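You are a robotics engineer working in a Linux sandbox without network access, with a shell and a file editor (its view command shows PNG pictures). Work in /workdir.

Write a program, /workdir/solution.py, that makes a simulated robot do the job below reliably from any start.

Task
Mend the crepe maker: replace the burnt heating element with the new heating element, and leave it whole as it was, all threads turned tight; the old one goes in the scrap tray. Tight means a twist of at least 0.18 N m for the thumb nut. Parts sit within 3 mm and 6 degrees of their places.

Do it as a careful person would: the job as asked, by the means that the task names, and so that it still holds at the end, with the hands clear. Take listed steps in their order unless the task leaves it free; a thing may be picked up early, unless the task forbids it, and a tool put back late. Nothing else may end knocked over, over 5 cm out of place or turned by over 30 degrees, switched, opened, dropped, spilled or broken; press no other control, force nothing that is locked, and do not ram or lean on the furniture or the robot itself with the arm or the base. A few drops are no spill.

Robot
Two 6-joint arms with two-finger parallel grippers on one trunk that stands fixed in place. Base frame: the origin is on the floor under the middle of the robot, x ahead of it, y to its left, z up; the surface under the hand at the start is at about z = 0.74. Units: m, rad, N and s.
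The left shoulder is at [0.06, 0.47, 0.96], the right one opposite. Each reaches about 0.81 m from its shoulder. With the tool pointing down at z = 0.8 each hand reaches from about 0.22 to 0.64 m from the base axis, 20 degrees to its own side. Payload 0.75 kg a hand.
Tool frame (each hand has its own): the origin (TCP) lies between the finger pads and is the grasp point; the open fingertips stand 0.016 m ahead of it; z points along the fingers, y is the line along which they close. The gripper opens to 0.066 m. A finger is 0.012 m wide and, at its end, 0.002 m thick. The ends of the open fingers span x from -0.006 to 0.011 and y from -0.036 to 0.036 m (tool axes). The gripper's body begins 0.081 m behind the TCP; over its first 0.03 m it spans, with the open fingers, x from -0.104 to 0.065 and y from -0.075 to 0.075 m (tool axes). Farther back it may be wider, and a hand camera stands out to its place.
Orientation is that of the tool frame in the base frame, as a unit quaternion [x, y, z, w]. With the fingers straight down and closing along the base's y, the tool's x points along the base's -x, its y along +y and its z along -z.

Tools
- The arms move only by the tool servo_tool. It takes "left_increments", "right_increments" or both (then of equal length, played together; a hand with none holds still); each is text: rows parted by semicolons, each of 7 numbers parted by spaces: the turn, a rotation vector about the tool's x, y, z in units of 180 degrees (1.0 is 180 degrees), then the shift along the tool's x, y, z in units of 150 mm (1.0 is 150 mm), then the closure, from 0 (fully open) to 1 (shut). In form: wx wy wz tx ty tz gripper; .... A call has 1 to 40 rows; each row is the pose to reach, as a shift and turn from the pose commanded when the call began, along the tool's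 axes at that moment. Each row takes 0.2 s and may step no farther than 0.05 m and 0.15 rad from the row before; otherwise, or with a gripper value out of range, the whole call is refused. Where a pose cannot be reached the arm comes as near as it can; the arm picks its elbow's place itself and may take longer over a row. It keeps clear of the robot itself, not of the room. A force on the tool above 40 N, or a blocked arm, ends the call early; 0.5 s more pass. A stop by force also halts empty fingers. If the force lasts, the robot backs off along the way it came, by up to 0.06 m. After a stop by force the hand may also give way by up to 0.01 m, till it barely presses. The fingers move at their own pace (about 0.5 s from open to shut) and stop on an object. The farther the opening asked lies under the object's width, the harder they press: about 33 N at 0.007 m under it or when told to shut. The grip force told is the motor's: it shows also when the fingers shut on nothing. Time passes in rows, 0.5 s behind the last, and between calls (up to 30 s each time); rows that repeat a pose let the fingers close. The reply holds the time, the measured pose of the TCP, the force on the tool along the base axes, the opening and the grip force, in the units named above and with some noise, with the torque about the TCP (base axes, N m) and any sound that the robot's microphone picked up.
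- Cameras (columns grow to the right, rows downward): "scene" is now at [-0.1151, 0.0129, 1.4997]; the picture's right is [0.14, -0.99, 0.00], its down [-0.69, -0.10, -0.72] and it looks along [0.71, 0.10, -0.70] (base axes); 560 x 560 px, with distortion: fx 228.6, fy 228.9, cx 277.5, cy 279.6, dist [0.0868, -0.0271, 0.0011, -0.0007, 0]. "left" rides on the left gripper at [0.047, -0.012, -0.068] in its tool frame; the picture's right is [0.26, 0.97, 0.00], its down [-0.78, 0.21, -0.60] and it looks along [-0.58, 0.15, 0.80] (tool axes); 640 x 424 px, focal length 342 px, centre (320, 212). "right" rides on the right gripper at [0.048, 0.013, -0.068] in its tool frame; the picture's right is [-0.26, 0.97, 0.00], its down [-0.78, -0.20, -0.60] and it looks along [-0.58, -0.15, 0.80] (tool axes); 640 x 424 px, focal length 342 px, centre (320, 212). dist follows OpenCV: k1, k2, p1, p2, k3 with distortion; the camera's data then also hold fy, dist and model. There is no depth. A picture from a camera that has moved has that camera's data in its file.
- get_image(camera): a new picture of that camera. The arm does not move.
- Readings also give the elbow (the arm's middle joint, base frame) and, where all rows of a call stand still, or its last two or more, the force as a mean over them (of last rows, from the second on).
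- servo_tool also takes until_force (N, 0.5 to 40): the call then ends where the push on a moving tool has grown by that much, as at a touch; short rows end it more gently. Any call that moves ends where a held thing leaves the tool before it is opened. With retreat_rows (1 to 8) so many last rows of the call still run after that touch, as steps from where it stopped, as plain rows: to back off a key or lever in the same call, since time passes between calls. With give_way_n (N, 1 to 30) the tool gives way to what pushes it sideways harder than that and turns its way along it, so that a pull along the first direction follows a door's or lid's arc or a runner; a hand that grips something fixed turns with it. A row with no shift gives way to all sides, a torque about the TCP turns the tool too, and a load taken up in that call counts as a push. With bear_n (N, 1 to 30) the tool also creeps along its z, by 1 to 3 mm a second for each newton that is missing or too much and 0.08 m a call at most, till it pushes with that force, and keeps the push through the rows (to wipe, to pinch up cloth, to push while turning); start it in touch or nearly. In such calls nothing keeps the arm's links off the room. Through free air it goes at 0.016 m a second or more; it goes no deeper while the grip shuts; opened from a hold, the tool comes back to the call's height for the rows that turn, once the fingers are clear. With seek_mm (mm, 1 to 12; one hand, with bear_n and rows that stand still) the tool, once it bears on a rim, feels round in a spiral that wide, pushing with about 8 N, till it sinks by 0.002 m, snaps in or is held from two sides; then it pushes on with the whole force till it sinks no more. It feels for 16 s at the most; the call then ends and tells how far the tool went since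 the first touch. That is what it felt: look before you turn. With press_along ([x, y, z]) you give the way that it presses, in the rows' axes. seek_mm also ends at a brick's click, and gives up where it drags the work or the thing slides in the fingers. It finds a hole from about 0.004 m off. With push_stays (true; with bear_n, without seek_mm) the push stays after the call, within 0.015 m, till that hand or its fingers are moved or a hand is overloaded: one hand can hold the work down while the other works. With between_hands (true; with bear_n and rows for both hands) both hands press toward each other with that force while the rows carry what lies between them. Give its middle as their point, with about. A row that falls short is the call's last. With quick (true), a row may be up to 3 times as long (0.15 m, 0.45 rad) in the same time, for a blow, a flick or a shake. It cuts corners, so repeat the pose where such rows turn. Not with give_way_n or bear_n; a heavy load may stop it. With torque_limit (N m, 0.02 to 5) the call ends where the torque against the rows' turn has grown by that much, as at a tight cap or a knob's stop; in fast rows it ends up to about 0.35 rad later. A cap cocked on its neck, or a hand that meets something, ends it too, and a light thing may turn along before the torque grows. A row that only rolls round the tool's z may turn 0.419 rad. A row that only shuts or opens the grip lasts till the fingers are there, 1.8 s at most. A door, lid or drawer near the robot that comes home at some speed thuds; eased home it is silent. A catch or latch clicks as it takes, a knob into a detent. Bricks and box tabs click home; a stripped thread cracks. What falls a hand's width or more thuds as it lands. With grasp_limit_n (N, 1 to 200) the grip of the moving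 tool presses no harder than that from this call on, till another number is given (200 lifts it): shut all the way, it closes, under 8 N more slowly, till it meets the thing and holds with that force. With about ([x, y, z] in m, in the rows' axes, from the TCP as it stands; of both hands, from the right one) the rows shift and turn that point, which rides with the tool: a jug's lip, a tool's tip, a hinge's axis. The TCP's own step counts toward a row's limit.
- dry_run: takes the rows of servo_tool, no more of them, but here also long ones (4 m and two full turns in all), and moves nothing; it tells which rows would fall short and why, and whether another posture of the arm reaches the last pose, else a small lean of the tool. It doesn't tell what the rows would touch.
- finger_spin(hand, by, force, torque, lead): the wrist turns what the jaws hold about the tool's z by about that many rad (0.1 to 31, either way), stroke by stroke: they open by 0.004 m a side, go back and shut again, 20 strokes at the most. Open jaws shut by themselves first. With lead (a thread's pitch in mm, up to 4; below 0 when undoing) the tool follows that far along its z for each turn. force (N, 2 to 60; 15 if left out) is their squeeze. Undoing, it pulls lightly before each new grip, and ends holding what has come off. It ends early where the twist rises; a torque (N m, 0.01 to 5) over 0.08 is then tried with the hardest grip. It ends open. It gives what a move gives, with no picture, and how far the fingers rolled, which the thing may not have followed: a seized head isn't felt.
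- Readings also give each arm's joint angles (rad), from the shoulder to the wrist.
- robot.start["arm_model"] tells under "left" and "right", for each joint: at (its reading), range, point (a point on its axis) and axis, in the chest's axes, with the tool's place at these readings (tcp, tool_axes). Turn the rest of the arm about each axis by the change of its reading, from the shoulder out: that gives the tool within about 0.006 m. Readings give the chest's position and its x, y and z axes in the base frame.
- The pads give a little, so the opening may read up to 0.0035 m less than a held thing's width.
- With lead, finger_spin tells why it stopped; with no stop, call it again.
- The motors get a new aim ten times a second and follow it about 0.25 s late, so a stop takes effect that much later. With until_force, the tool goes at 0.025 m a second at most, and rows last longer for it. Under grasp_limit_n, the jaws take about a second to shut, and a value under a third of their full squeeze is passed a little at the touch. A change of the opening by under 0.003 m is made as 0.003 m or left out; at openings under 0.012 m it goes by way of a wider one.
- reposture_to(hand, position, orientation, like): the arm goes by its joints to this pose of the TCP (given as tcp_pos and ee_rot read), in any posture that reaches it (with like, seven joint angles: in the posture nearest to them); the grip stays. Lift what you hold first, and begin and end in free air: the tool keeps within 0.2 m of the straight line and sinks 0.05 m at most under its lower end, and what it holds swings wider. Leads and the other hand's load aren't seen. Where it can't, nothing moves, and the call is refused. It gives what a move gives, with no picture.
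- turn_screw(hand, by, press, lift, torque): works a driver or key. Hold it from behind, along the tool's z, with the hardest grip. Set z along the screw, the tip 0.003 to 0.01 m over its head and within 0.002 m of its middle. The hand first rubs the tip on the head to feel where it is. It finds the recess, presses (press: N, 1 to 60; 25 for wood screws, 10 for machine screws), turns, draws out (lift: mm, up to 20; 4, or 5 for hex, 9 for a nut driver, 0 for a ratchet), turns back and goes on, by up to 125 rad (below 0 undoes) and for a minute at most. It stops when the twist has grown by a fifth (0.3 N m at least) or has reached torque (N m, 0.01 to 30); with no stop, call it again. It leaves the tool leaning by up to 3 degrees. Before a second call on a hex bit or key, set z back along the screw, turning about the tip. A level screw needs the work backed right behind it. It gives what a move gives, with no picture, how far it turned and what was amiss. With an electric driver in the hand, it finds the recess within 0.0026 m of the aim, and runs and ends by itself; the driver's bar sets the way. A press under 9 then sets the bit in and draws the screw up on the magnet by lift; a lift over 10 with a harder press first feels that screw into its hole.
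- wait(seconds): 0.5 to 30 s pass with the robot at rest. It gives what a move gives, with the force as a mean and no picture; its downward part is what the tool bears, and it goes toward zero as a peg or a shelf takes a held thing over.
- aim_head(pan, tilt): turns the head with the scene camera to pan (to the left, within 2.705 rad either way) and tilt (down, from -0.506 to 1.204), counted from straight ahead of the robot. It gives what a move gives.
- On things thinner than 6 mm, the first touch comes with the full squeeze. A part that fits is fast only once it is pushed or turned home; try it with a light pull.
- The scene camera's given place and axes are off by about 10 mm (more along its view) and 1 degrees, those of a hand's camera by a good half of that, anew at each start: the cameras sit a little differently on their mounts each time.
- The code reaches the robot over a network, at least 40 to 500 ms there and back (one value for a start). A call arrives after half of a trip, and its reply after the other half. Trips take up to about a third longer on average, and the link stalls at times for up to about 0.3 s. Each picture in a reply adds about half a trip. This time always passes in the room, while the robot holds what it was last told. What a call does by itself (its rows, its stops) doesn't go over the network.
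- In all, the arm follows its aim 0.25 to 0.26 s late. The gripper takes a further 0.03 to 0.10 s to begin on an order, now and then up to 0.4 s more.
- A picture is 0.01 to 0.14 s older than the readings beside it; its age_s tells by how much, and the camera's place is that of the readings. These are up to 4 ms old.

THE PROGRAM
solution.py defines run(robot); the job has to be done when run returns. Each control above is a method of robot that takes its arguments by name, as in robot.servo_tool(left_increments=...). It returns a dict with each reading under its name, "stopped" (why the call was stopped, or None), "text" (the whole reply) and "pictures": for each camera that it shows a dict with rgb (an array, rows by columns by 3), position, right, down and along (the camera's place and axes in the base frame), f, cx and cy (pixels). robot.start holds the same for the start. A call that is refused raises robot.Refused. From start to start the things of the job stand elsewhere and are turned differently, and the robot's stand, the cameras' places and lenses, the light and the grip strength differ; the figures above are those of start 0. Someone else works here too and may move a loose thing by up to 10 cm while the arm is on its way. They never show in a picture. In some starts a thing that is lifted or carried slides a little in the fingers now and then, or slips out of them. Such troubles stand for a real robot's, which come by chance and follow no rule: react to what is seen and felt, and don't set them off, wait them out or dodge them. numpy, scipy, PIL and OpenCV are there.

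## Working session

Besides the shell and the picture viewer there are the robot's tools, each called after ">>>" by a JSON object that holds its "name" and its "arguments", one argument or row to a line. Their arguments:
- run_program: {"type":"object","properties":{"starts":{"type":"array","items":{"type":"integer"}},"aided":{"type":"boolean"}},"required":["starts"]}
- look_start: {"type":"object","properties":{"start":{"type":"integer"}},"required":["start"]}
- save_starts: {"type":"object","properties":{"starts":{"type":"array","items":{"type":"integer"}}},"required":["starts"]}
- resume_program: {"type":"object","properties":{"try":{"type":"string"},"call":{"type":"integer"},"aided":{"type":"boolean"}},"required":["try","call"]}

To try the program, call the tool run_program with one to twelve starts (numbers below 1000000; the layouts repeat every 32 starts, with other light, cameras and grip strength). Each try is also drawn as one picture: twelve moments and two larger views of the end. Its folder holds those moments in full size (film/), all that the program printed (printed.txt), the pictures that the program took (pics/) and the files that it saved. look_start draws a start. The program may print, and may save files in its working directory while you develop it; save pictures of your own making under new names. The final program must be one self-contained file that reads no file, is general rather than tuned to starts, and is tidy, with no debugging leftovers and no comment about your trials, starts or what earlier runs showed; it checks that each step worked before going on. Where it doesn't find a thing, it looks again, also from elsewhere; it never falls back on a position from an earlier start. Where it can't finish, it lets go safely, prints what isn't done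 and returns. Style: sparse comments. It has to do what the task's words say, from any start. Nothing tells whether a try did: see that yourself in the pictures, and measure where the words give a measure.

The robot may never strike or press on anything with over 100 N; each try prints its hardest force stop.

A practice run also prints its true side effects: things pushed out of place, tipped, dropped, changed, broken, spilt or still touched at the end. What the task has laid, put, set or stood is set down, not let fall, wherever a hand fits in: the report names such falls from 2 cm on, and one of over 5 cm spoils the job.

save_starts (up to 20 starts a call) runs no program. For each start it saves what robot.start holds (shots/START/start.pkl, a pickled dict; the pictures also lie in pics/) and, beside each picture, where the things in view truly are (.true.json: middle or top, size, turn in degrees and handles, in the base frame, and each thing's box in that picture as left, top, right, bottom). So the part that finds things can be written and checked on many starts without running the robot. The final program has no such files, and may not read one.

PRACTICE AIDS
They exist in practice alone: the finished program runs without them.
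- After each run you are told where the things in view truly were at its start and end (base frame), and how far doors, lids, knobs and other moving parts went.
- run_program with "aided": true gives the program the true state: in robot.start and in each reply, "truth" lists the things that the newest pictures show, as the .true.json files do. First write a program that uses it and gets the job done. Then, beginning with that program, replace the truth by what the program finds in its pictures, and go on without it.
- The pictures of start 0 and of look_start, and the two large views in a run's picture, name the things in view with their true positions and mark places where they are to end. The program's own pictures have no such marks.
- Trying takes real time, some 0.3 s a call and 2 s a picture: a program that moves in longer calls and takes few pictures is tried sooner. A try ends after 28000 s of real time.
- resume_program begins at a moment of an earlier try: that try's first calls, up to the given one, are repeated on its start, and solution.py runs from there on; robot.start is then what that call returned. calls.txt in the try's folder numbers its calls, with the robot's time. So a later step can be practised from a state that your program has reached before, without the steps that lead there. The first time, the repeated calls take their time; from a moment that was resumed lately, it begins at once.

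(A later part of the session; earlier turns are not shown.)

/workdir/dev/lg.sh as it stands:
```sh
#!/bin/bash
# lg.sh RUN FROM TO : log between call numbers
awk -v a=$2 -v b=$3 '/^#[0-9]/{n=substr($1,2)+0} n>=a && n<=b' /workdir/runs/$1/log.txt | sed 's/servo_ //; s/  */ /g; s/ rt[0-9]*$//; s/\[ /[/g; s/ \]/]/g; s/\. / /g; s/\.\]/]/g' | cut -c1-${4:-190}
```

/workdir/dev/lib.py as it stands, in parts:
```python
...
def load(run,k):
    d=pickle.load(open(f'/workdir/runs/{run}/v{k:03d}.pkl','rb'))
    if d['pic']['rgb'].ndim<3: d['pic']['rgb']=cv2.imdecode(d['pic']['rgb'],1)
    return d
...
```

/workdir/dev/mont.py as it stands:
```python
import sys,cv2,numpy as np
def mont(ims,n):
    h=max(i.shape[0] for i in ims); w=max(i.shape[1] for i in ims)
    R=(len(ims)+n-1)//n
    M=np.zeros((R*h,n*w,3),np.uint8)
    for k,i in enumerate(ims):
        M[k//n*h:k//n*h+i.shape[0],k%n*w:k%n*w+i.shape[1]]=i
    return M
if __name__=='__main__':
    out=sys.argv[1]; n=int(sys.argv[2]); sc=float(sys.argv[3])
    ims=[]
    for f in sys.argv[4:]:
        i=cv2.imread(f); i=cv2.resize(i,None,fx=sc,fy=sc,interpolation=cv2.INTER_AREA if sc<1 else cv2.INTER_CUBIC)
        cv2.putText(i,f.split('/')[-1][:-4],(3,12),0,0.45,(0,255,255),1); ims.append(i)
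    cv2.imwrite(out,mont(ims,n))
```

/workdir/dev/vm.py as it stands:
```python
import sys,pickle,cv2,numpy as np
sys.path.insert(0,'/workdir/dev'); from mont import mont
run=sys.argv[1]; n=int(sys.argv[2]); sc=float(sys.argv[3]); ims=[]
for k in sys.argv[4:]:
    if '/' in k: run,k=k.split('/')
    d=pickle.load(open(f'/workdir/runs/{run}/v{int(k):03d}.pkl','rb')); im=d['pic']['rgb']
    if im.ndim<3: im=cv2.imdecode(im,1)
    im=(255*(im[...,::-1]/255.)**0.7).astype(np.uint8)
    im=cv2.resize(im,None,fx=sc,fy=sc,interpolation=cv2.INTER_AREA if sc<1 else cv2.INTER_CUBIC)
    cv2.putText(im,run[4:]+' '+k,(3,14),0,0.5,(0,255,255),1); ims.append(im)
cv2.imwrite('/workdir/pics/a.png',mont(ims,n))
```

```bash
cd /workdir/runs; for r in 015* 016* 017*; do echo "== $r"; grep -a -E '^\*\* (push|pull)' $r/log.txt | cut -c1-150 | head -12; done 2>/dev/null | head -230
```

```text
== 015_start32
== 015_start34
** pull 12 [-1.9, 0.2, -7.0] [ 0.7 -0.5  2.5]
** pull 20 [-1.6, 0.9, -8.9] [ 0.7 -0.1  6.3]
** push 8 [0.3, 0.8, 8.6] [-0.4  0.3  0.4] taken
** push 16 [0.0, 0.4, 19.1] [-0.4  0.2  0.4] taken
** push 24 [-2.6, 0.3, 28.2] [-0.4  0.2  0.5] taken
== 015_start35
** pull 12 [-1.0, 1.9, -6.8] [ 0.1 -0.5  2.7]
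** pull 20 [-5.3, 6.0, -9.9] [ 0.4 -0.2  6.3]
** push 8 [-0.3, 0.0, 11.8] [-0.4 -0.3  0.4] taken
** push 16 [0.2, -1.3, 21.2] [-0.4 -0.4  0.2] taken
** push 24 [0.6, -0.1, 29.6] [-0.4 -0.3  0.3] taken
== 015_start39
== 015_start41
** pull 12 [-2.4, 0.6, -7.0] [ 0.4 -0.9  3.3]
** pull 20 [-3.9, 2.6, -10.2] [ 0.4 -1.   6.4]
** push 8 [-0.8, 1.1, 8.6] [0.5 0.4 0.3] taken
** push 16 [-1.6, 0.4, 19.1] [0.3 0.4 0.4] taken
** push 24 [0.0, -0.9, 27.8] [0.3 0.4 0.5] taken
== 015_start44
== 015_start45
== 015_start48
** pull 12 [-1.5, 0.9, -7.5] [-0.2 -0.   1.5]
** pull 20 [-3.4, 2.1, -10.1] [ 0.  -0.1  6.2]
** push 8 [1.4, -1.9, 6.7] [ 0.1  0.1 -0.5] taken
** push 16 [-0.1, -2.1, 16.3] [-0.1  0.1 -0.4] taken
** push 24 [1.9, -1.8, 26.5] [-0.2  0.1 -0.3] taken
== 015_start50
== 015_start53
== 015_start58
** pull 12 [0.5, 1.3, -8.0] [ 0.7 -1.   3.2]
** pull 20 [-0.2, 1.8, -10.4] [ 0.8 -0.7  6.9]
** push 8 [0.0, -0.5, 6.9] [-0.4 -0.4 -0.2] taken
** push 16 [1.7, -2.9, 18.5] [-0.3 -0.3 -0.1] taken
** push 24 [1.6, -1.5, 29.2] [-0.3 -0.3 -0.2] taken
== 015_start62
** pull 12 [-0.9, 1.3, -6.4] [ 0.8 -0.1  1.8]
** pull 20 [-2.9, 2.6, -9.6] [ 0.6 -0.6  5.6]
** push 8 [1.0, -0.9, 8.0] [-0.2  0.2 -0. ] taken
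** push 16 [0.8, -0.5, 17.1] [-0.2  0.1  0. ] taken
** push 24 [-2.0, 2.5, 25.9] [-0.2  0.2  0.2] taken
== 016_start65
== 016_start68
** pull 12 [-2.4, 0.3, -7.9] [ 0.4 -0.6  1.3]
** pull 20 [-3.8, 3.5, -9.9] [ 0.4 -0.5  5.7]
** push 8 [0.1, -0.4, 9.5] [-0.4  0.4  0.6] taken
** push 16 [2.0, -1.2, 18.4] [-0.5  0.3  0.9] taken
** push 24 [-2.9, 2.1, 27.4] [-0.5  0.3  0.9] taken
== 016_start69
== 016_start70
** pull 12 [-0.8, 0.6, -6.6] [ 0.4 -0.7  2.7]
** pull 20 [-5.0, 3.2, -9.2] [ 0.3 -0.8  6.8]
** push 8 [-0.2, -0.9, 3.6] [-0.3  0.4 -0.1] taken
** push 16 [1.1, -0.5, 16.5] [-0.3  0.4  0. ] taken
** push 24 [-0.6, 2.0, 25.7] [-0.3  0.3  0. ] taken
== 017_start101
** pull 12 [-0.2, 1.0, -6.7] [ 0.7 -0.1  3.3]
** pull 20 [-4.6, 2.3, -9.8] [0.7 0.4 8.1]
** push 8 [0.7, -2.9, 10.6] [-0.3  0.2  0.2] taken
** push 16 [2.5, -3.3, 18.8] [-0.2  0.2  0.2] taken
** push 24 [2.1, -4.2, 29.0] [-0.2  0.2  0. ] taken
== 017_start74
** pull 12 [-1.3, 0.1, -6.6] [-0.1 -0.   2.4]
** pull 20 [-4.8, 3.1, -10.2] [-0.2 -0.2  5.2]
** push 8 [2.5, -2.2, 8.3] [ 0.9 -0.4  0.3] taken
** push 16 [4.0, -1.7, 16.0] [ 0.8 -0.2  0.5] taken
** push 24 [0.0, 1.9, 23.6] [ 0.7 -0.2  0.7] taken
== 017_start75
** pull 12 [-1.1, -0.6, -5.6] [ 0.1 -0.6  4.3]
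** pull 20 [-5.0, 1.6, -8.7] [ 0.1 -0.8  8. ]
** push 8 [0.6, -1.6, 9.7] [-0.3 -0.1  0.5] taken
** push 16 [-3.5, 1.4, 20.5] [-0.3 -0.1  0.6] taken
** push 24 [-2.6, 0.5, 29.9] [-0.3 -0.1  0.7] taken
== 017_start78
** pull 12 [-0.5, 0.8, -6.4] [ 0.8 -0.2  2.8]
** pull 20 [-3.7, 2.0, -9.0] [ 0.9 -0.2  6. ]
** push 8 [-2.9, 2.4, 5.7] [0.2 0.3 0.2] taken
** push 16 [-0.1, 2.3, 17.0] [0.3 0.3 0.4] taken
** push 24 [0.1, 0.2, 21.1] [0.4 0.4 0.6] taken
== 017_start82
** pull 12 [-0.2, -0.5, -8.1] [ 0.1 -0.3  1.5]
** pull 20 [-1.8, 1.8, -8.9] [0.2 0.  4.6]
** pull 28 [-8.3, 6.9, -11.9] [ 0.4 -0.4  8.5]
** push 8 [-0.1, -0.6, 8.7] [ 0.2  0.2 -0.3] taken
** push 16 [1.2, 0.4, 19.5] [ 0.6  0.2 -0.3] taken
** push 24 [-0.1, -0.9, 25.9] [ 0.6  0.2 -0.3] taken
== 017_start83
** pull 12 [0.0, 0.3, -4.0] [ 0.2 -0.5  1.6]
** pull 20 [-2.8, 2.2, -10.0] [ 0.3 -0.5  4.3]
** pull 28 [-5.7, 5.7, -11.8] [ 0.4 -0.6  9.2]
** push 8 [-0.9, -1.0, 3.7] [ 0.4 -0.3  0.1] taken
** push 16 [1.0, -1.8, 16.4] [ 0.4 -0.2 -0.2] taken
** push 24 [0.1, -0.8, 26.0] [ 0.4 -0.1  0.1] taken
== 017_start85
** pull 12 [-1.1, 1.5, -7.9] [-0.2 -0.3  2.8]
** pull 20 [-3.8, 3.8, -9.5] [-0.2 -0.4  7. ]
** push 8 [0.3, 1.0, 10.0] [-0.5  0.1  0.7] taken
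** push 16 [1.0, 0.0, 22.2] [ 0.  -0.1  1.1] taken
** push 24 [0.1, -1.5, 32.0] [ 0.3 -0.1  1.1] taken
** push 30 [-2.2, -0.3, 32.2] [ 0.3 -0.1  1.3] taken
** push 35 [6.0, -4.0, 27.1] [ 0.6 -0.3  0.9] taken
== 017_start86
== 017_start89
** pull 12 [-1.7, 1.2, -6.1] [-0.2  0.3  1.5]
** pull 20 [-5.3, 4.4, -10.1] [-0.1  0.   6.9]
** push 8 [1.9, -2.6, 14.1] [-0.8  0.2  1.4] taken
** push 16 [2.6, -2.2, 22.3] [-0.9  0.3  1.6] taken
** push 24 [1.6, -2.4, 32.7] [-0.9  0.3  1.7] taken
** push 30 [-2.1, 1.5, 2.2] [-1.   0.2  2.2] taken
** push 35 [-2.4, 1.4, 2.6] [-1.1  0.3  2.3] taken
** push 8 [0.2, 0.1, 14.7] [-1.   0.2  2.1] taken
** push 16 [0.8, 0.0, 23.2] [-1.   0.2  2.1] taken
** push 24 [0.4, -0.6, 30.1] [-1.   0.3  2.3] taken
** push 30 [3.9, -2.6, 23.4] [-1.1 -0.   2.5] taken
** push 35 [2.4, -3.1, 30.7] [-1.1  0.1  2.5] taken
== 017_start91
** pull 12 [-2.1, 1.5, -8.4] [ 0.4 -0.4  1. ]
** pull 20 [-3.7, 2.4, -10.5] [ 0.4 -0.6  5.6]
== 017_start95
** pull 12 [-2.7, 0.7, -6.5] [ 0.6 -0.4  2.8]
** pull 20 [-3.3, 2.8, -9.9] [ 0.8 -0.4  7.1]
** push 8 [0.5, -1.1, 12.6] [0.2 0.  1.8] taken
** push 16 [-1.5, 0.6, 23.2] [0.2 0.1 1.9] taken
** push 24 [0.9, -0.2, 23.2] [0.3 0.2 1.8] taken
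** push 30 [2.8, -1.6, 28.6] [0.3 0.3 2.1] taken
** push 35 [7.6, -5.0, 27.5] [0.4 0.1 2. ] taken
** push 8 [1.8, -1.6, 15.6] [0.6 0.4 1.2] taken
** push 16 [0.6, -0.2, 24.2] [0.3 0.5 2.4] taken
** push 24 [-2.1, 1.1, 31.7] [0.3 0.5 2.5] taken
** push 30 [4.2, -2.1, 30.9] [0.5 0.1 2.3] taken
** push 35 [4.0, -2.0, 33.1] [0.4 0.1 2.4] taken
== 017_start97
```

```bash
cd /workdir/runs; grep -a -i -h -E 'click|sound|thud|heard' 01[567]*/log.txt | sed 's/.*op [0-9./]* //' | cut -c1-140 | sed 's/rt[0-9]*$//' | sort | uniq -c | sort -rn | head; for r in 015* 016* 017*; do grep -a -E '^\*\* seated new' $r/log.txt | sed "s/^/$r /"; done; cd ../dev; python3 vm.py 017_start89 2 0.9 91 017_start95/85 017_start78/88 017_start82/88; ls ../runs/017_start89 | grep -v '^v'
```

```text
      3  heard: thud 
      1 stopped in row 5 (left hand): the held thing left the tool; the commanded pose is now the measured one heard: thud | stopped in row 5 (left 
      1 stopped in row 14 (left hand): the held thing left the tool; the commanded pose is now the measured one heard: thud | stopped in row 14 (lef
015_start34 ** seated new element 0.90 [-0.1  0.2  0.9  0.6  0.2  0. ] [0.  0.  0.1]
015_start35 ** seated new element 0.92 [ 0.4 -0.2  0.4  1.1 -0.1 -0.2] [ 0.1 -0.4 -1. ]
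015_start41 ** seated new element 0.93 [ 0.8  0.3 -0.4  0.6 -0.2  0.2] [ 1.   0.2 -1.2]
015_start48 ** seated new element 0.91 [ 0.2 -0.  -0.   0.1 -0.2 -0.2] [-0.1 -0.1 -0.1]
015_start58 ** seated new element 0.85 [-0.1 -0.4  1.   0.5  0.4 -0.2] [-0.4 -0.5  0.4]
015_start62 ** seated new element 0.85 [ 0.5  0.   1.5  1.5 -0.  -0.3] [ 0.1 -0.2 -0.5]
016_start68 ** seated new element 0.93 [-1.   0.1  1.4  0.5  0.5  0.5] [-0.3 -0.   0.7]
016_start70 ** seated new element 0.88 [-0.2  0.1  1.1  1.   0.5 -0. ] [-0.2 -0.1 -0.2]
017_start101 ** seated new element 0.88 [ 0.4 -0.3 -0.5 -0.7  0.2 -0.5] [-0.3 -0.1  0.5]
017_start74 ** seated new element 0.88 [-0.  -0.8  0.2 -1.   0.8 -0.2] [-0.1 -0.6  1.5]
017_start75 ** seated new element 0.92 [-0.1 -0.1  0.  -0.1  0.3 -0.1] [-0.2 -0.1  0.1]
017_start78 ** seated new element 0.91 [ 0.1  0.1  0.7  0.6  0.5 -0.2] [ 0.  -0.1 -0.1]
017_start82 ** seated new element 0.84 [ 0.3  0.1  0.2 -0.   0.3 -0.1] [0.2 0.1 0.3]
017_start83 ** seated new element 0.90 [-0.  -0.2  0.9  0.4  0.4 -0.1] [-0.1 -0.3  0.3]
017_start85 ** seated new element 0.91 [ 0.5 -0.7  1.5  0.6  0.6 -0.5] [-0.1 -0.9  0.8]
calls.txt
film
film.png
log.txt
moves.pkl
pics
printed.txt
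solution.py
state_1.pkl
state_2.pkl
state_3.pkl
state_4.pkl
state_5.pkl
state_6.pkl
state_7.pkl
state_8.pkl
state_9.pkl
```

```bash
cd /workdir/dev; ./lg.sh 017_start95 218 244 200; ./lg.sh 017_start95 0 12 200
```

```text
#218 483.5 left=25 L[585.2 495.8 814.4] F[1.8, 0.7, 2.9] T[-0.02, 0.07, -0.09] op 40.0/0
#219 pic 75 left
maker 0.00 0 12 [0 0 0 0 0 0] [0 0 0 0 0 0]
spot new element 0.97 394 [0.1 -2.6 -1.3 -0.9 -0 0.5]
#220 485.6 left=4 L[583.2 499 768.9] F[-9.4, -1.1, 1.8] T[0.01, 0.1, -0.14] op 40.0/0
#221 486.6 left=1 L[583.7 498.8 768.4] F[-10.8, -0.8, 2.4] T[0.1, -0.1, 0.03] op 25.9/33
#222 487.8 left=3 L[580 498.5 788.6] F[-1.4, 0.0, -5.8] T[-0.06, -0.13, -0.07] op 25.9/33
#223 pic 76 left
load 0.97 310 18 [-0.6 -0.3 -0.3 -0 0 0.3] tilt 1.0
maker 0.00 0 12 [0 0 0 0 0 0] [0 0 0 0 0 0]
#224 495.0 left=30 L[403.4 243.1 879] F[1.0, -0.1, 1.3] T[-0.01, 0.13, 0.07] op 25.9/34
#225 pic 77 left
load 0.97 310 18 [-0.1 0.1 0.3 0.4 -0.1 0.2] tilt 2.0
maker 0.84 240 12 [1.1 1.2 -0 -0.1 -0 -0.2] [3.3 -0.1 -4 -0.6 -2.3 -0.6]
#226 497.4 left=6 L[405.8 240.5 854.4] F[0.7, 0.0, 1.5] T[0.09, 0.12, 0.09] op 25.9/33
#227 pic 78 left
load 0.95 305 18 [-0 -0.1 -0.1 -0.2 0.1 -0.1] tilt 0.6
maker 0.95 214 12 [-0.5 -0.1 0 -0 -0 -0.4] [0.9 0.2 -0.5 0.6 -1.1 -0.4]
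aim [array([0.4, -0.6, -7.8])] [array([0 , 13.9, 0 , 3.6, -9 , -16.2])]
#228 499.0 left=2 L[404.5 241.3 845] F[-2.1, 0.6, 0.7] T[0.02, 0.1, 0.1] op 25.9/33
#229 pic 79 left
load 0.94 302 18 [0 0 0.1 0.1 -0.1 0] tilt 1.2
maker 0.96 203 12 [-0.1 -0.3 0 -0 -0 -0] [1 0.1 -1.1 0.7 -0.9 0.1]
aim [array([0.8, 0.3, 0.5])] [array([0 , -0 , 0 , 3.4, -2.2, -5.5])]
#230 500.4 left=1 L[404.4 241.1 844.4] F[1.3, -0.6, 0.1] T[0.05, 0.08, 0.06] op 25.9/33
#231 pic 80 left
load 0.96 307 18 [-0 -0 -0 -0 0 0] tilt 1.3
maker 0.95 203 12 [-0.3 -0.2 -0 0 -0 0] [0.9 0.1 -1.4 0.7 -0.8 0.3]
aim [array([0 , 0.1, 0.6])] [array([0., -0., 0., -0., 0., 0])]
#232 501.8 left=1 L[404.8 240.8 841.4] F[-3.1, 0.4, 1.8] T[-0.1, -0.48, -0.02] op 25.9/32
#233 pic 81 left
load 0.88 279 18 [-0 0.1 0.7 0.5 -0.3 0] tilt 0.8
maker 0.95 205 12 [-0.3 -0.1 0 0 -0 -0.2] [0.8 0.1 -0.6 0.4 -0.6 -0.2]
sunk [array([0.3, 0.1, 6.8])] [[-3.1, 0.4, 1.8]]
#234 503.6 left=3 L[404 241.4 835.5] F[0.5, -1.1, 12.6] T[-0.07, 0.16, -0.14] op 25.9/33
#235 pic 82 left
load 0.97 299 18 [-0.5 0.3 1.6 1 0.5 0.3] tilt 1.0
maker 0.95 215 12 [-0.2 -0.1 -0 0 -0 -0.1] [1 -0.1 -1.2 0.4 -0.7 -0.1]
** push 8 [0.5, -1.1, 12.6] [0.2 0 1.8] taken
#236 505.4 left=3 L[404 241.6 835.4] F[-1.5, 0.6, 23.2] T[0.07, 0.02, -0.21] op 25.9/33
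#237 pic 83 left
load 0.98 304 18 [0 -0 -0.1 -0.1 -0.2 0] tilt 1.0
maker 0.96 217 12 [-0.2 -0.1 -0 0 -0 -0.1] [0.9 -0.1 -1.2 0.3 -0.6 -0.1]
** push 16 [-1.5, 0.6, 23.2] [0.2 0.1 1.9] taken
#238 507.2 left=3 L[403.8 242.4 828.8] F[0.9, -0.2, 23.2] T[0.06, -0.38, -0.14] op 25.9/33
#239 pic 84 left
load 0.96 295 18 [0.3 0.2 6.6 0.2 -0.3 0.2] tilt 1.0
maker 0.95 159 12 [-0.1 -0.1 -0 0 -0 -0.1] [0.4 -0 -0.5 0.2 -0.2 -0.1]
** push 24 [0.9, -0.2, 23.2] [0.3 0.2 1.8] taken
#240 509.0 left=3 L[404 242.4 829.1] F[2.8, -1.6, 28.6] T[0.08, -0.32, -0.16] op 25.9/33
#241 pic 85 left
load 0.96 299 18 [-0.1 0 0.4 0.2 -0 0.1] tilt 1.1
maker 0.95 158 12 [-0.1 -0 -0 0 -0 -0] [0.4 -0 -0.5 0.2 -0.2 -0.1]
** push 30 [2.8, -1.6, 28.6] [0.3 0.3 2.1] taken
#242 510.8 left=3 L[404.1 243 824.4] F[7.6, -5.0, 27.5] T[-0.03, -0.46, -0.04] op 25.9/33
#243 pic 86 left
load 0.95 299 18 [0.8 -0.1 4.5 -0.2 -0.1 -0.1] tilt 0.9
maker 0.95 149 12 [-0 0 -0 0 -0 -0.1] [0.3 0.1 -0.1 0.2 -0.1 -0.1]
** push 35 [7.6, -5.0, 27.5] [0.4 0.1 2] taken
** !! plug the new element in: the new element does not go home (call 243)
#244 512.4 left=2 right=2 L[403.7 242.6 824.3] F[-2.9, 0.7, -0.8] T[-0.22, -0.07, -0.05] op 25.6/33 R[195.5 -697.4 987.6] F[0.1, -0.3, 0.1] T[0.01, 0.07, -0.02] op 65.9/0
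#1 4.6 left=19 right=19 L[361 418.6 970.4] F[6.2, -2.2, 0.7] T[0.01, 0.05, 0.06] op 65.9/0 R[356.6 -418.8 966] F[5.7, 1.1, 0.9] T[-0.06, 0.07, -0.05] op 65.9/0
#2 5.4 left=1 L[360.9 418.7 970.4] F[5.4, -1.2, 1.3] T[0.06, 0.0, 0.05] op 65.9/0
['stopped', 'text', 'taken', 'pictures']
#3 pic 1 left
mount 0.98 [0.8 -5.5 9.6 -0.1 0.1 0.1]
#4 7.1 left=1 L[360.7 418.8 970.3] F[5.0, -1.7, 0.1] T[0.04, -0.06, -0.06] op 36.0/0
#5 pic 2 left
mount 0.99 [0.7 -5.5 9.7 -0.1 0.1 0.1]
#6 8.3 left=1 L[360.5 418.9 970.2] F[5.6, -1.2, -0.3] T[0.01, -0.07, 0.04] op 65.9/0
#7 9.1 right=1 R[356.2 -419.2 965.8] F[4.7, 1.4, 0.6] T[-0.05, 0.06, -0.04] op 65.9/0
#8 pic 3 right
mount 0.99 [-2.8 -2.1 5.3 0.1 -0.1 -0.7]
#9 10.7 right=1 R[356.1 -419.3 965.8] F[4.6, 1.6, -0.2] T[-0.06, 0.08, -0.09] op 36.0/0
#10 pic 4 right
mount 0.94 [-2.8 -2.1 5.2 0 -0.2 -0.8]
#11 12.3 right=1 R[356.3 -419.5 966] F[-0.5, 0.9, -0.9] T[-0.07, -0.02, 0.05] op 65.9/0
#12 16.1 left=16 right=16 L[196.1 695.3 983.8] F[2.2, 4.3, 0.7] T[0.02, -0.06, 0.1] op 65.9/0 R[200.7 -697.4 985.5] F[3.2, -3.8, 1.8] T[0.1, 0.0, -0.06] op 65.9/0
```

View /workdir/pics/a.png

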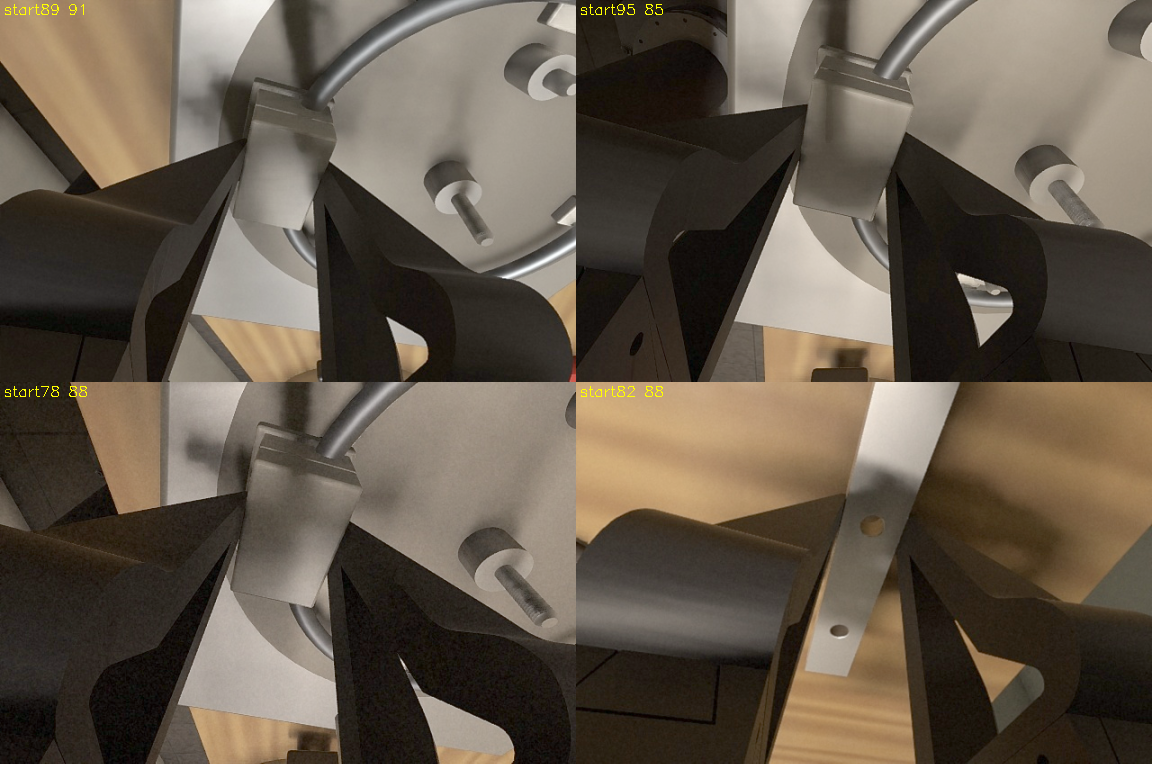

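```bash
cd /workdir/runs; python3 - <<'E'
import pickle,glob
for r in ['016_start68','015_start34','015_start48']:
    zs=[]
    for f in sorted(glob.glob(r+'/v*.pkl')):
        d=pickle.load(open(f,'rb'))
        for t in d['truth'] or []:
            if 'heating element' in t['name'] and t.get('centre') and t['centre'][2]>0.81 and t['centre'][2]<0.83: zs.append((f[-7:-4],t['name'][:5],t['centre'][2],t['foot_top_z'],t['tilt']))
    print(r,zs[:3],zs[-8:])
E
grep -a -E '^\*\* tight' 01[567]*/log.txt | awk '{print $1,$3,$6,$7,$8,$9}' | column -c 200; grep -a -E '^\*\* seated (clamp|plate)' 017*/log.txt | cut -c1-150
```

```text
016_start68 [('024', 'burnt', 0.818, [0.806, 0.831], 0), ('025', 'burnt', 0.818, [0.806, 0.831], 0), ('026', 'burnt', 0.818, [0.806, 0.831], 0)] [('253', 'heati', 0.818, [0.806, 0.831], 0), ('254', 'heati', 0.818, [0.806, 0.831], 0), ('255', 'heati', 0.818, [0.806, 0.831], 0), ('256', 'heati', 0.818, [0.806, 0.831], 0), ('257', 'heati', 0.818, [0.806, 0.831], 0), ('258', 'heati', 0.818, [0.806, 0.831], 0), ('259', 'heati', 0.818, [0.806, 0.831], 0), ('260', 'heati', 0.818, [0.806, 0.831], 0)]
015_start34 [('047', 'burnt', 0.818, [0.806, 0.831], 0), ('048', 'burnt', 0.818, [0.806, 0.831], 0), ('051', 'burnt', 0.818, [0.806, 0.831], 0)] [('110', 'heati', 0.818, [0.806, 0.831], 0), ('111', 'heati', 0.818, [0.806, 0.831], 0), ('112', 'heati', 0.818, [0.806, 0.831], 0), ('113', 'heati', 0.818, [0.806, 0.831], 0), ('114', 'heati', 0.818, [0.806, 0.831], 0), ('115', 'heati', 0.818, [0.806, 0.831], 0), ('116', 'heati', 0.818, [0.806, 0.831], 0), ('117', 'heati', 0.818, [0.806, 0.831], 0)]
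015_start48 [('021', 'burnt', 0.818, [0.806, 0.831], 0), ('024', 'burnt', 0.818, [0.806, 0.831], 0), ('051', 'burnt', 0.818, [0.806, 0.831], 0)] [('091', 'heati', 0.818, [0.806, 0.831], 0), ('092', 'heati', 0.818, [0.806, 0.831], 0), ('093', 'heati', 0.818, [0.806, 0.831], 0), ('094', 'heati', 0.818, [0.806, 0.831], 0), ('095', 'heati', 0.818, [0.806, 0.831], 0), ('096', 'heati', 0.818, [0.806, 0.831], 0), ('097', 'heati', 0.818, [0.806, 0.831], 0), ('098', 'heati', 0.818, [0.806, 0.831], 0)]
017_start101/log.txt:** seated clamp bar 0.99 [ 0.1  0.1 -0.6 -0.4 -0.8  0.2] [ 0.   0.1 -0.6]
017_start101/log.txt:** seated plate 0.77 [-0.3  0.  -0.1 -0.1 -0.3 -0. ] [-0.4  0.1 -0.9]
017_start101/log.txt:** seated plate 0.79 [ 0.2 -0.4 -0.  -0.2 -0.4 -0.1] [ 0.  -0.7  1. ]
017_start74/log.txt:** seated clamp bar 0.94 [ 1.1  0.5 -2.2  1.2 -0.4  0.1] [ 1.1  0.4 -2.2]
017_start74/log.txt:** seated plate 0.89 [-0.5  1.1 -1.4  0.   0.2  0.1] [-0.4  0.8 -0.7]
017_start74/log.txt:** seated plate 0.70 [-2.6  0.9 -1.4 -0.3 -0.4  0.3] [-2.8  2.  -0.4]
017_start75/log.txt:** seated clamp bar 0.98 [ 1.7  1.  -2.4  4.4 -0.8 -0.1] [ 1.7  0.8 -2.4]
017_start75/log.txt:** seated clamp bar 0.96 [ 2.5  1.2 -2.5  5.  -0.4 -0.1] [ 2.5  1.  -2.5]
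017_start75/log.txt:** seated clamp bar 0.99 [-0.1 -0.5 -1.6 -0.1 -0.8 -0.1] [-0.2 -0.5 -1.6]
017_start75/log.txt:** seated plate 0.97 [ 2.   1.3 -1.3  0.2  0.   0.4] [ 2.  -0.  -1.2]
017_start75/log.txt:** seated plate 0.73 [-1.2 -1.2 -2.1  0.3 -0.1  0.7] [-1.3  0.7 -1.8]
017_start78/log.txt:** seated clamp bar 0.99 [ 0.2 -0.1 -1.7 -1.  -0.8  0.4] [ 0.2 -0.1 -1.7]
017_start78/log.txt:** seated plate 0.93 [-0.4 -0.4  0.3 -0.1 -0.2 -0.3] [-0.5  0.5 -0.4]
017_start78/log.txt:** seated plate 0.67 [-0.  -0.2  0.  -0.1 -0.3 -0.1] [-0.2 -0.4  0.9]
017_start82/log.txt:** seated clamp bar 1.00 [ 0.1 -0.4 -1.3  0.5 -0.5 -0.1] [ 0.1 -0.4 -1.3]
017_start82/log.txt:** seated plate 0.80 [ 1.7 -0.1  0.1 -0.1 -0.5 -0.1] [ 1.4  0.3 -1.2]
017_start82/log.txt:** seated plate 0.68 [-0.1  0.1 -3.5  0.2 -0.7  0. ] [-0.4  0.2 -1.4]
017_start83/log.txt:** seated clamp bar 1.00 [ 0.2 -0.  -1.4 -0.1 -0.5  0.3] [ 0.2 -0.  -1.4]
017_start83/log.txt:** seated plate 0.98 [ 1.4  0.1 -0.2 -0.4 -0.1 -0.4] [ 1.4  1.6 -0.6]
017_start83/log.txt:** seated plate 0.69 [ 1.1 -0.2 -0.6 -0.1 -0.3 -0.1] [ 1.  -0.4  0.3]
017_start85/log.txt:** seated clamp bar 1.00 [-0.4 -0.1 -1.1 -1.6 -0.5  0.1] [-0.4 -0.1 -1.1]
017_start85/log.txt:** seated plate 0.77 [-0.4  0.6 -1.4  0.2  0.2  0.2] [-0.2  0.  -0.7]
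017_start85/log.txt:** seated plate 0.70 [-0.4  0.5 -2.   0.7 -0.4  0.1] [-0.6  0.3 -0.8]bash: column: command not found
```

```bash
cd /workdir/runs; grep -a -E '^\*\* tight' 01[567]*/log.txt | awk '{printf "%s %s %s %s %s %s | ", substr($1,10,3),$3,$6,$7,$8,$9; if(NR%3==0) print ""}'; cd ../dev; ./lg.sh 017_start75 283 294 200;  ./lg.sh 017_start75 222 240 200
```

```text
35/ inner 8 0.47 0.08 0.3 | 35/ left 7 0.38 0.08 -0.1 | 35/ right 7 0.47 0.03 -0.3 | 
41/ inner 7 0.45 0.06 -0.1 | 41/ left 7 0.55 0.07 -0.8 | 41/ right 8 0.46 0.11 -0.5 | 
58/ inner 7 0.44 0.04 0.1 | 62/ inner 8 0.43 0.08 -0.4 | 62/ left 7 0.41 0.07 -0.2 | 
62/ right 7 0.4 0.01 -0.5 | 68/ inner 7 0.47 0.04 -0.0 | 68/ left 8 0.48 0.04 0.3 | 
68/ right 8 0.42 0.05 -0.9 | 70/ inner 7 0.47 0.1 -1.2 | 70/ left 7 0.56 0.06 0.1 | 
70/ right 7 0.45 0.1 -0.7 | 101 inner 7 0.45 0.05 -0.2 | 101 left 7 0.48 0.1 0.0 | 
101 right 7 0.48 0.09 -1.3 | 74/ inner 8 0.53 0.03 -0.1 | 74/ left 7 0.42 0.06 -0.4 | 
74/ right 8 0.46 0.05 -0.8 | 75/ inner 7 0.43 0.04 -0.4 | 75/ left 7 0.52 0.1 -0.2 | 
75/ right 7 0.52 0.04 -0.7 | 78/ inner 8 0.51 0.04 -0.3 | 78/ left 7 0.45 0.09 -0.2 | 
78/ right 8 0.46 0.09 -0.6 | 82/ inner 7 0.38 0.08 -0.1 | 82/ left 7 0.45 0.11 -0.5 | 
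82/ right 7 0.48 0.09 -0.3 | 83/ inner 7 0.49 0.05 -0.1 | 83/ left 7 0.45 0.01 0.5 | 
83/ right 7 0.38 0.08 -0.5 | 85/ inner 7 0.49 0.07 -0.4 | 85/ left 7 0.38 0.02 -0.2 | 
85/ right 7 0.31 0.07 -1.6 | #283 pic 102 left
load 0.95 108 18 [0 0 -0 0.1 0 0] tilt 0.6
maker 0.90 304 12 [0.1 0.1 -0 -0 -0 -0] [-0 -0 0.1 -0.1 0.1 -0.1]
aim [array([0.6, 0 , -0.1])] [array([0 , 0 , 0 , 2.6, -0 , 0])]
#284 663.7 left=1 L[435.7 259.7 846.2] F[-0.7, 0.4, 1.7] T[0.06, 0.02, 0.03] op 19.6/33
#285 pic 103 left
load 0.96 107 18 [-0.2 -0 0 -0 -0.1 -0] tilt 0.6
maker 0.90 292 12 [0 0.1 -0 -0 -0 -0.1] [0.1 -0 0.1 -0.1 -0 -0.1]
aim [array([-0.3, 0.9, 0.1])] [array([0 , -0 , 0 , -4 , -2.8, 0])]
#286 665.8 left=1 L[435.6 259.8 846] F[-2.9, 1.5, 0.4] T[0.07, -0.01, 0.05] op 19.6/33
#287 667.0 left=1 L[435.4 260.9 842.2] F[-4.2, 2.8, 2.8] T[-0.12, -0.05, 0.0] op 19.6/33
#288 pic 104 left
load 0.95 108 18 [0.2 0 -0.1 -0.1 0 0] tilt 1.1
maker 0.84 259 12 [0 0.1 -0 -0 -0 0] [-0 -0.1 0.1 -0.2 0 -0.1]
sunk [array([-0.7, -1.2, 7.7])] [[-4.2, 2.8, 2.8]]
#289 669.1 left=2 L[436.7 259.4 835.9] F[-0.8, -0.1, 2.5] T[0.14, 0.13, 0.01] op 19.6/33
#290 670.4 left=2 L[436.2 259.4 835.7] F[-5.1, 2.4, -0.5] T[0.0, -0.11, 0.07] op 19.6/33
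#291 671.6 left=1 L[437.2 259.7 836.1] F[-2.2, 0.0, -1.3] T[0.05, 0.07, 0.07] op 35.6/0
#292 673.2 left=4 L[437.3 259.9 870] F[-0.6, -0.9, -4.4] T[-0.05, -0.1, 0.01] op 35.6/0
#293 pic 105 left
maker 0.97 855 12 [-0 -0.1 0 0 0 -0] [0 -0 -0.2 0.1 -0 0]
** seated clamp bar 0.98 [1.7 1 -2.4 4.4 -0.8 -0.1] [1.7 0.8 -2.4]
** !! put the clamp bar back: the clamp bar is not down in its seat (call 293)
#294 675.5 left=2 right=2 L[438 260.1 871.4] F[-2.3, -0.2, -1.3] T[-0.02, -0.06, 0.05] op 35.6/0 R[196.2 -697.9 985.9] F[1.9, -1.5, 0.6] T[0.07, 0.02, -0.12] op 65.9/0
#222 554.9 left=1 L[506.3 638.5 769.7] F[1.1, 0.7, 1.8] T[-0.01, 0.07, 0.0] op 43.7/0
#223 556.5 left=4 L[504.6 637.3 802.1] F[-0.5, 0.8, -4.5] T[0.05, -0.09, 0.02] op 43.7/0
#224 pic 78 left
spot burnt element 0.94 464 [-1.8 -0.5 2.1 -0.1 0.5 0.4]
STATE 9 call 224 rt 1806
#225 563.5 left=25 L[522.1 530.4 812.6] F[0.4, 0.4, 1.9] T[0.04, 0.11, 0.06] op 39.8/0
#226 pic 79 left
maker 0.00 0 12 [0 0 0 0 0 0] [0 0 -0 0 0 0]
spot new element 0.49 288 [20.5 8.5 1.7 -0 -1.1 -0.3]
** !! plug the new element in: the new element is not where it was (call 226)
#227 565.9 left=2 right=2 L[520.1 530 812.5] F[-6.0, -1.0, 0.2] T[-0.02, -0.1, -0.06] op 39.8/0 R[197.5 -698 986.7] F[2.0, -3.2, 2.3] T[0.09, 0.04, -0.06] op 65.9/0
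#228 568.6 left=9 L[518 529 927.6] F[-0.1, -0.3, -4.2] T[-0.01, -0.08, 0.05] op 39.8/0
#229 571.9 left=12 L[411.6 511.4 973.9] F[7.4, 0.4, -0.5] T[0.05, -0.09, 0.09] op 65.9/0
#230 pic 80 left
maker 0.99 92 12 [-0 -0.1 -0 -0 0 0.1] [-1.2 0 -0.3 0.1 1 0]
seek new element 0.97 472 shown 0.98 gap 2.5 [436 557 746] tilt 1
#231 583.5 left=8 L[429.2 524.3 957.1] F[-2.0, -0.5, 1.3] T[0.0, 0.09, -0.05] op 65.9/0
#232 pic 81 left
maker 0.00 0 12 [0 0 0 0 0 0] [-0 -0 0 0 0 0]
seek new element 0.92 401 shown 0.82 gap -1.5 [436 558 745] tilt 3
found new element [435.5 557.7 740.9 0 0 89.5]
#233 591.3 left=12 L[510.4 561.7 808.2] F[1.3, 0.8, 2.3] T[-0.06, 0.08, -0.02] op 39.8/0
#234 pic 82 left
maker 0.00 0 12 [0 0 0 0 0 0] [-0 0 0 0 0 0]
spot new element 0.94 452 [0.9 -1.4 1.1 -0.3 -0.1 -0.4]
#235 594.0 left=4 L[510.7 557.6 768.6] F[-2.3, -0.4, 1.3] T[0.04, 0.08, 0.05] op 39.8/0
#236 595.0 left=1 L[511.7 561.2 768.5] F[7.7, 1.6, -3.3] T[-0.07, 0.11, -0.04] op 39.8/0
#237 596.2 left=1 L[511.7 561.2 768.6] F[4.8, 1.9, -1.3] T[0.05, -0.03, -0.03] op 25.7/33
#238 597.7 left=3 L[509 559.8 794.3] F[-0.7, 0.2, -6.3] T[0.1, -0.15, -0.08] op 25.7/33
#239 pic 83 left
load 0.95 316 18 [0.5 -0.3 -0.7 -0.2 -0.1 -0.1] tilt 0.4
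maker 0.00 0 12 [0 0 0 0 0 0] [0 0 -0 0 0 0]
#240 605.3 left=30 L[361 261.6 874.8] F[0.9, -0.2, 2.1] T[0.03, 0.2, -0.01] op 25.7/33
```

```bash
cd /workdir/dev; ./lg.sh 017_start97 132 170 200; echo; ./lg.sh 017_start95 120 136 200
```

```text
#132 pic 46 left
load 1.00 119 18 [-0.4 -0.3 -0.3 -1.5 1 0] tilt 1.0
maker 0.00 0 12 [0 0 0 0 0 0] [-0 -0 -0 0 0 0]
#133 340.3 left=3 L[554.8 544.5 767.3] F[1.1, 1.2, 2.5] T[-0.07, 0.03, 0.07] op 26.5/33
#134 341.5 left=1 L[554.4 545.4 766.8] F[-2.7, -0.2, 2.2] T[-0.03, -0.06, 0.0] op 44.3/0
#135 343.1 left=4 L[552.4 544.9 795.9] F[-0.2, -0.1, -3.8] T[-0.03, -0.08, 0.0] op 44.3/0
#136 pic 47 left
spot right thumb nut 0.94 141 [3.2 4.2 -3.1 0 -0 0]
STATE 5 call 136 rt 1102
#137 352.3 right=37 R[383.6 11.1 908.7] F[-0.6, -0.3, 1.6] T[0.0, -0.09, -0.08] op 65.7/0
#138 pic 48 right
maker 0.83 713 12 [2.5 -3.2 -0.1 0 0 -0.9] [-0.6 0.6 -0.5 0.6 0.2 -0.3]
#139 354.8 right=4 R[382.7 30.6 881.8] F[-5.0, -5.8, 0.7] T[-0.13, -0.05, 0.12] op 65.7/0
#140 pic 49 right
maker 0.77 643 12 [0.8 -0.5 0 0 -0 -0.2] [-0 0.6 -0.3 0.4 0 -0.2]
#141 357.0 right=3 R[381.5 37.3 869.7] F[-5.2, -10.4, 12.6] T[-0.31, 0.52, 0.31] op 65.9/0
** !! lift the plate off: the fingers have come down on something (call 141)
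#142 358.2 left=2 right=2 L[556.1 539 800.1] F[-2.7, -0.3, -1.6] T[0.06, 0.03, 0.03] op 44.3/0 R[381.5 38.6 869.9] F[-7.7, -11.0, 7.3] T[0.0, 0.22, 0.02] op 65.9/0
#143 361.1 left=9 L[553.8 537 931.6] F[0.8, 0.1, -3.6] T[-0.01, 0.0, -0.01] op 44.3/0
#144 363.1 right=6 R[378.8 30.3 909.3] F[1.3, 1.7, -3.4] T[0.1, -0.06, 0.06] op 65.7/0
#145 364.8 right=4 R[374.9 19.2 905] F[2.4, 4.8, 1.8] T[-0.1, 0.06, -0.04] op 65.7/0
#146 pic 50 right
maker 0.70 642 12 [0.3 -0.2 -0 0 -0 -0] [0.1 0 0.1 0.2 0 0]
#147 367.1 right=3 R[374.9 30.2 886.9] F[-0.9, -1.2, 2.7] T[-0.08, 0.03, 0.03] op 65.7/0
#148 pic 51 right
maker 0.59 523 60 [0 0 0 0 0 0] [-1 1.3 -1.8 0.3 -0.5 -0.3]
** !! lift the plate off: the maker is not where it was expected (call 148)
#149 370.0 left=2 right=2 L[556.3 535.4 934.6] F[10.1, 2.2, -0.1] T[0.04, 0.08, 0.0] op 44.3/0 R[374.1 29.8 886.8] F[-5.1, -7.3, -0.8] T[0.09, 0.02, -0.08] op 65.7/0
#150 371.9 right=5 R[372.8 18.7 924.9] F[-0.4, -1.0, -2.8] T[0.06, 0.0, -0.01] op 65.7/0
#151 380.5 left=39 right=39 L[201.1 696 988.3] F[3.0, 4.3, 0.5] T[-0.1, 0.05, 0.08] op 44.3/0 R[199.6 -698.2 978.8] F[3.3, -3.9, 0.7] T[-0.11, 0.0, -0.02] op 65.7/0
#152 pic 52 scene
scene maker 0.89 323 [404 221.4 746 0.4 -0.1 -94.9]
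table: maker 0.88 323 [0.2 0.1 6.1 0.4 0.1 -0.1]
#153 387.8 left=22 L[366.9 232.8 1079.7] F[-7.0, 5.5, -5.2] T[-0.03, -0.1, -0.03] op 65.9/0
#154 pic 53 left
maker 0.98 567 84 [11.7 -15 -0.6 -0.1 -0.1 -0.8] [0.3 -0.2 -0.5 -0.4 -0.7 -0]
#155 392.3 left=10 L[375.8 214.7 1018] F[3.6, -2.7, 1.4] T[-0.02, 0.07, 0.1] op 65.9/0
#156 pic 54 left
maker 1.00 469 12 [-0.3 -0.5 0 -0 -0.1 -0] [0.2 -0.4 0.2 -0.4 -0.5 -0.2]
#157 397.1 left=16 L[390.6 299.6 963.2] F[7.5, -2.0, 1.1] T[0.05, 0.04, -0.07] op 65.9/0
#158 pic 55 left
maker 0.95 488 12 [-0.6 0.2 0 -0 -0.2 0] [1.2 -0.2 2.1 -0.3 -1.2 0.1]
table: maker 0.88 322 [-8.8 11.6 5.6 0.2 0.1 0.5]
parks {'plate': [415.0, -230.0, -90.0], 'burnt element': [640.0, 415.0, -90.0], 'clamp bar': [325.0, 520.0, -90.0], 'inner thumb nut': [415.0, 595.0, -90.0]}
#159 403.3 left=21 L[201.6 699.5 984.9] F[3.2, 5.7, 0.6] T[0.02, -0.09, 0.11] op 65.9/0
#160 411.9 right=39 R[307.6 22.7 1017.3] F[-6.2, -12.1, -5.3] T[0.07, 0.01, 0.09] op 65.7/0
#161 pic 56 right
maker 0.80 572 12 [-1.5 2 -0.1 0 0.1 0.8] [-0.5 -0.1 -0.3 0 0.3 0.4]
#162 415.4 right=9 R[378 37.7 941.5] F[-0.2, 2.7, 2.7] T[-0.12, 0.04, -0.05] op 65.7/0
#163 pic 57 right
maker 0.79 592 12 [1.1 0.1 0.2 -0.1 -0.1 0.1] [0.7 -0.2 0.4 -0.2 -0.1 0.1]
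#164 417.8 right=3 R[372.7 18.8 919.2] F[-0.4, -1.3, 0.4] T[0.1, 0.02, -0.01] op 65.7/0
#165 pic 58 right
maker 0.67 611 12 [0.3 -0 0 -0 -0 0.3] [0.4 -0.4 0.3 0 -0 0.3]
#166 420.3 right=4 R[378.6 36.3 887.8] F[-2.8, -5.4, 1.5] T[-0.12, 0.08, -0.07] op 65.7/0
#167 pic 59 right
maker 0.62 520 60 [0 0 0 0 0 0] [1 1.2 -3.8 0.3 -0.5 -0.3]
** !! lift the plate off: the maker is not where it was expected (call 167)
#168 423.4 left=2 right=2 L[198.6 697.3 984.1] F[1.3, -0.8, -1.7] T[0.09, 0.01, 0.01] op 65.9/0 R[377.3 35.5 887.2] F[-1.7, -2.0, -0.6] T[0.08, -0.04, 0.05] op 65.7/0
#169 425.2 right=5 R[376.5 21.7 923] F[1.9, 2.4, -4.0] T[0.11, -0.05, 0.03] op 65.7/0
#170 434.1 right=40 R[195.6 -698.5 978.2] F[4.0, -3.9, 1.2] T[-0.08, 0.03, -0.01] op 65.7/0

#120 291.9 left=2 L[451.6 608.5 767.3] F[0.4, 1.1, 2.3] T[-0.03, 0.03, -0.07] op 26.6/33
#121 293.1 left=1 L[452.3 608.4 766.7] F[1.9, 0.6, 1.7] T[0.0, 0.09, -0.05] op 44.6/0
#122 294.5 left=4 L[451.8 606.4 801] F[0.9, 0.9, -4.3] T[0.06, 0.0, 0.07] op 44.6/0
#123 pic 42 left
spot right thumb nut 0.98 136 [3.4 3.5 -0.7 -0.1 -0 0]
STATE 5 call 123 rt 985
#124 303.7 right=39 R[459.5 12.6 893.2] F[1.6, 0.0, 2.6] T[-0.06, 0.04, 0.05] op 65.9/0
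#125 pic 43 right
maker 0.76 612 12 [1.6 -0.7 0 -0 -0 -0.1] [0.8 -0 0.2 0.1 -0.1 0]
#126 306.2 right=6 R[468.7 40.4 873.3] F[-7.9, -9.1, 1.6] T[-0.06, -0.08, 0.06] op 65.9/0
#127 pic 44 right
maker 0.75 579 12 [0.2 -0.1 0 -0 -0 -0.1] [0 0.1 -0.1 0 0 -0]
#128 308.4 right=5 R[471.3 51.7 866.1] F[-18.4, -27.9, 14.2] T[0.12, 0.46, 0.67] op 65.9/0
** !! lift the plate off: the fingers have come down on something (call 128)
#129 309.4 left=2 right=2 L[455.8 602.5 804] F[0.3, 1.4, -2.0] T[-0.01, 0.03, -0.12] op 44.6/0 R[471.3 51.7 866.1] F[-13.8, -21.4, 11.3] T[0.1, 0.3, 0.55] op 65.9/0
#130 311.9 left=9 L[454.1 600.7 929.2] F[0.2, 0.3, -4.5] T[0.05, -0.08, 0.06] op 44.6/0
#131 313.9 right=7 R[461.5 39.5 911.8] F[1.2, 2.2, -3.8] T[0.06, -0.05, -0.01] op 65.9/0
#132 315.9 right=6 R[459.9 27.5 908.1] F[1.2, 1.2, 2.6] T[-0.13, 0.04, 0.02] op 65.9/0
#133 pic 45 right
maker 0.70 581 12 [-0.3 0 -0 0 0 0.2] [-0.4 -0.5 0.4 -0.3 0.2 0.3]
#134 318.4 right=6 R[459.1 49.4 872.2] F[-8.9, -9.9, -0.5] T[0.09, -0.05, 0.04] op 65.9/0
#135 pic 46 right
maker 0.71 576 12 [-2 0.7 -0 0 0 0.1] [-0.8 0.3 -0.4 -0.2 -0.1 -0.1]
#136 320.4 right=4 R[467.8 64.5 855.6] F[-9.8, -10.8, 1.6] T[0.09, -0.04, 0.06] op 65.9/0
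```

```bash
cd /workdir/dev; python3 vm.py 017_start97 3 0.8 48 49 51 017_start95/43 44 46 017_start74/48 49 50; cat lib.py
```

```text
import glob, pickle, json, sys, os, time
sys.path.insert(0,'/workdir/dev')
from mont import mont
for _f in sorted(glob.glob('/workdir/dev/src/*.py')): exec(compile(open(_f).read(),_f,'exec'))
np.set_printoptions(precision=4, suppress=True, linewidth=200)
def load(run,k):
    d=pickle.load(open(f'/workdir/runs/{run}/v{k:03d}.pkl','rb'))
    if d['pic']['rgb'].ndim<3: d['pic']['rgb']=cv2.imdecode(d['pic']['rgb'],1)
    return d
log=say=lambda *a:None
def mmdeg(T): return np.round(twist(T) * [1e3, 1e3, 1e3, 1 / DEG, 1 / DEG, 1 / DEG], 1)
def draw(pic,items,sc=1.5,label='',crop=None):
    im=(255*(pic.rgb[...,::-1]/255.)**0.7).astype(np.uint8)
    im=cv2.resize(im,None,fx=sc,fy=sc,interpolation=cv2.INTER_CUBIC)
    for it in items:
        shape,T,col=it[:3]
        uv=outline(pic,shape,T,it[3] if len(it)>3 else ())[2]
        for u in uv: cv2.circle(im,tuple(np.round(((u+.5)*sc-.5)*16).astype(int)),10,col,-1,cv2.LINE_AA,4)
    if crop is not None: im=im[int(crop[1]*sc):int(crop[3]*sc),int(crop[0]*sc):int(crop[2]*sc)].copy()
    cv2.putText(im,label,(3,14),0,0.5,(0,255,255),1)
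    return im
def tool_of(d,h): return tf(d['last'][h+'_tcp_pos'],Rotation.from_quat(d['last'][h+'_ee_rot']).as_rotvec())
def handpic(run,k,mask=True):
    d=load(run,k); pic=Picture(d['pic']); h=d['cam']; s=SIDE[h]; e=d['error']
    q=inverse(s,tool_of(d,h)); pic.tool=forward(s,q+e[:6]); pic.pose=pic.tool@tf(e[6:9],e[9:])@d['mount']
    if mask: mask_fingers(pic,d['mount'],d['last'][h+'_opening'])
    pic.d=d
    return pic
def npics(run): return len(glob.glob(f'/workdir/runs/{run}/v*.pkl'))
def state(run,n): return pickle.load(open(f'/workdir/runs/{run}/state_{n}.pkl','rb'))
def moves(run):
    out=[]
    with open(f'/workdir/runs/{run}/moves.pkl','rb') as f:
        try:
            while True: out.append(pickle.load(f))
        except EOFError: return out
def plot(series,title='',size=(460,300)):
    im=np.full((size[1],size[0],3),255,np.uint8); al=np.vstack([np.c_[x,y] for x,y in series]); lo,hi=np.nanmin(al,0),np.nanmax(al,0)+1e-9
    P=lambda x,y:(int(10+(x-lo[0])/(hi[0]-lo[0])*(size[0]-20)),int(size[1]-10-(y-lo[1])/(hi[1]-lo[1])*(size[1]-30)))
    cv2.line(im,P(lo[0],0),P(hi[0],0),(200,200,200));cv2.line(im,P(0,lo[1]),P(0,hi[1]),(200,200,200))
    for (x,y),c in zip(series,((200,0,0),(0,0,220),(0,150,0),(0,150,200))):
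        for a,b in zip(x,y):
            if np.isfinite(a+b): cv2.circle(im,P(a,b),2,c,-1)
    cv2.putText(im,'%s x %.3g..%.3g y %.3g..%.3g'%(title,lo[0],hi[0],lo[1],hi[1]),(3,14),0,.45,(0,0,0)); return im
```

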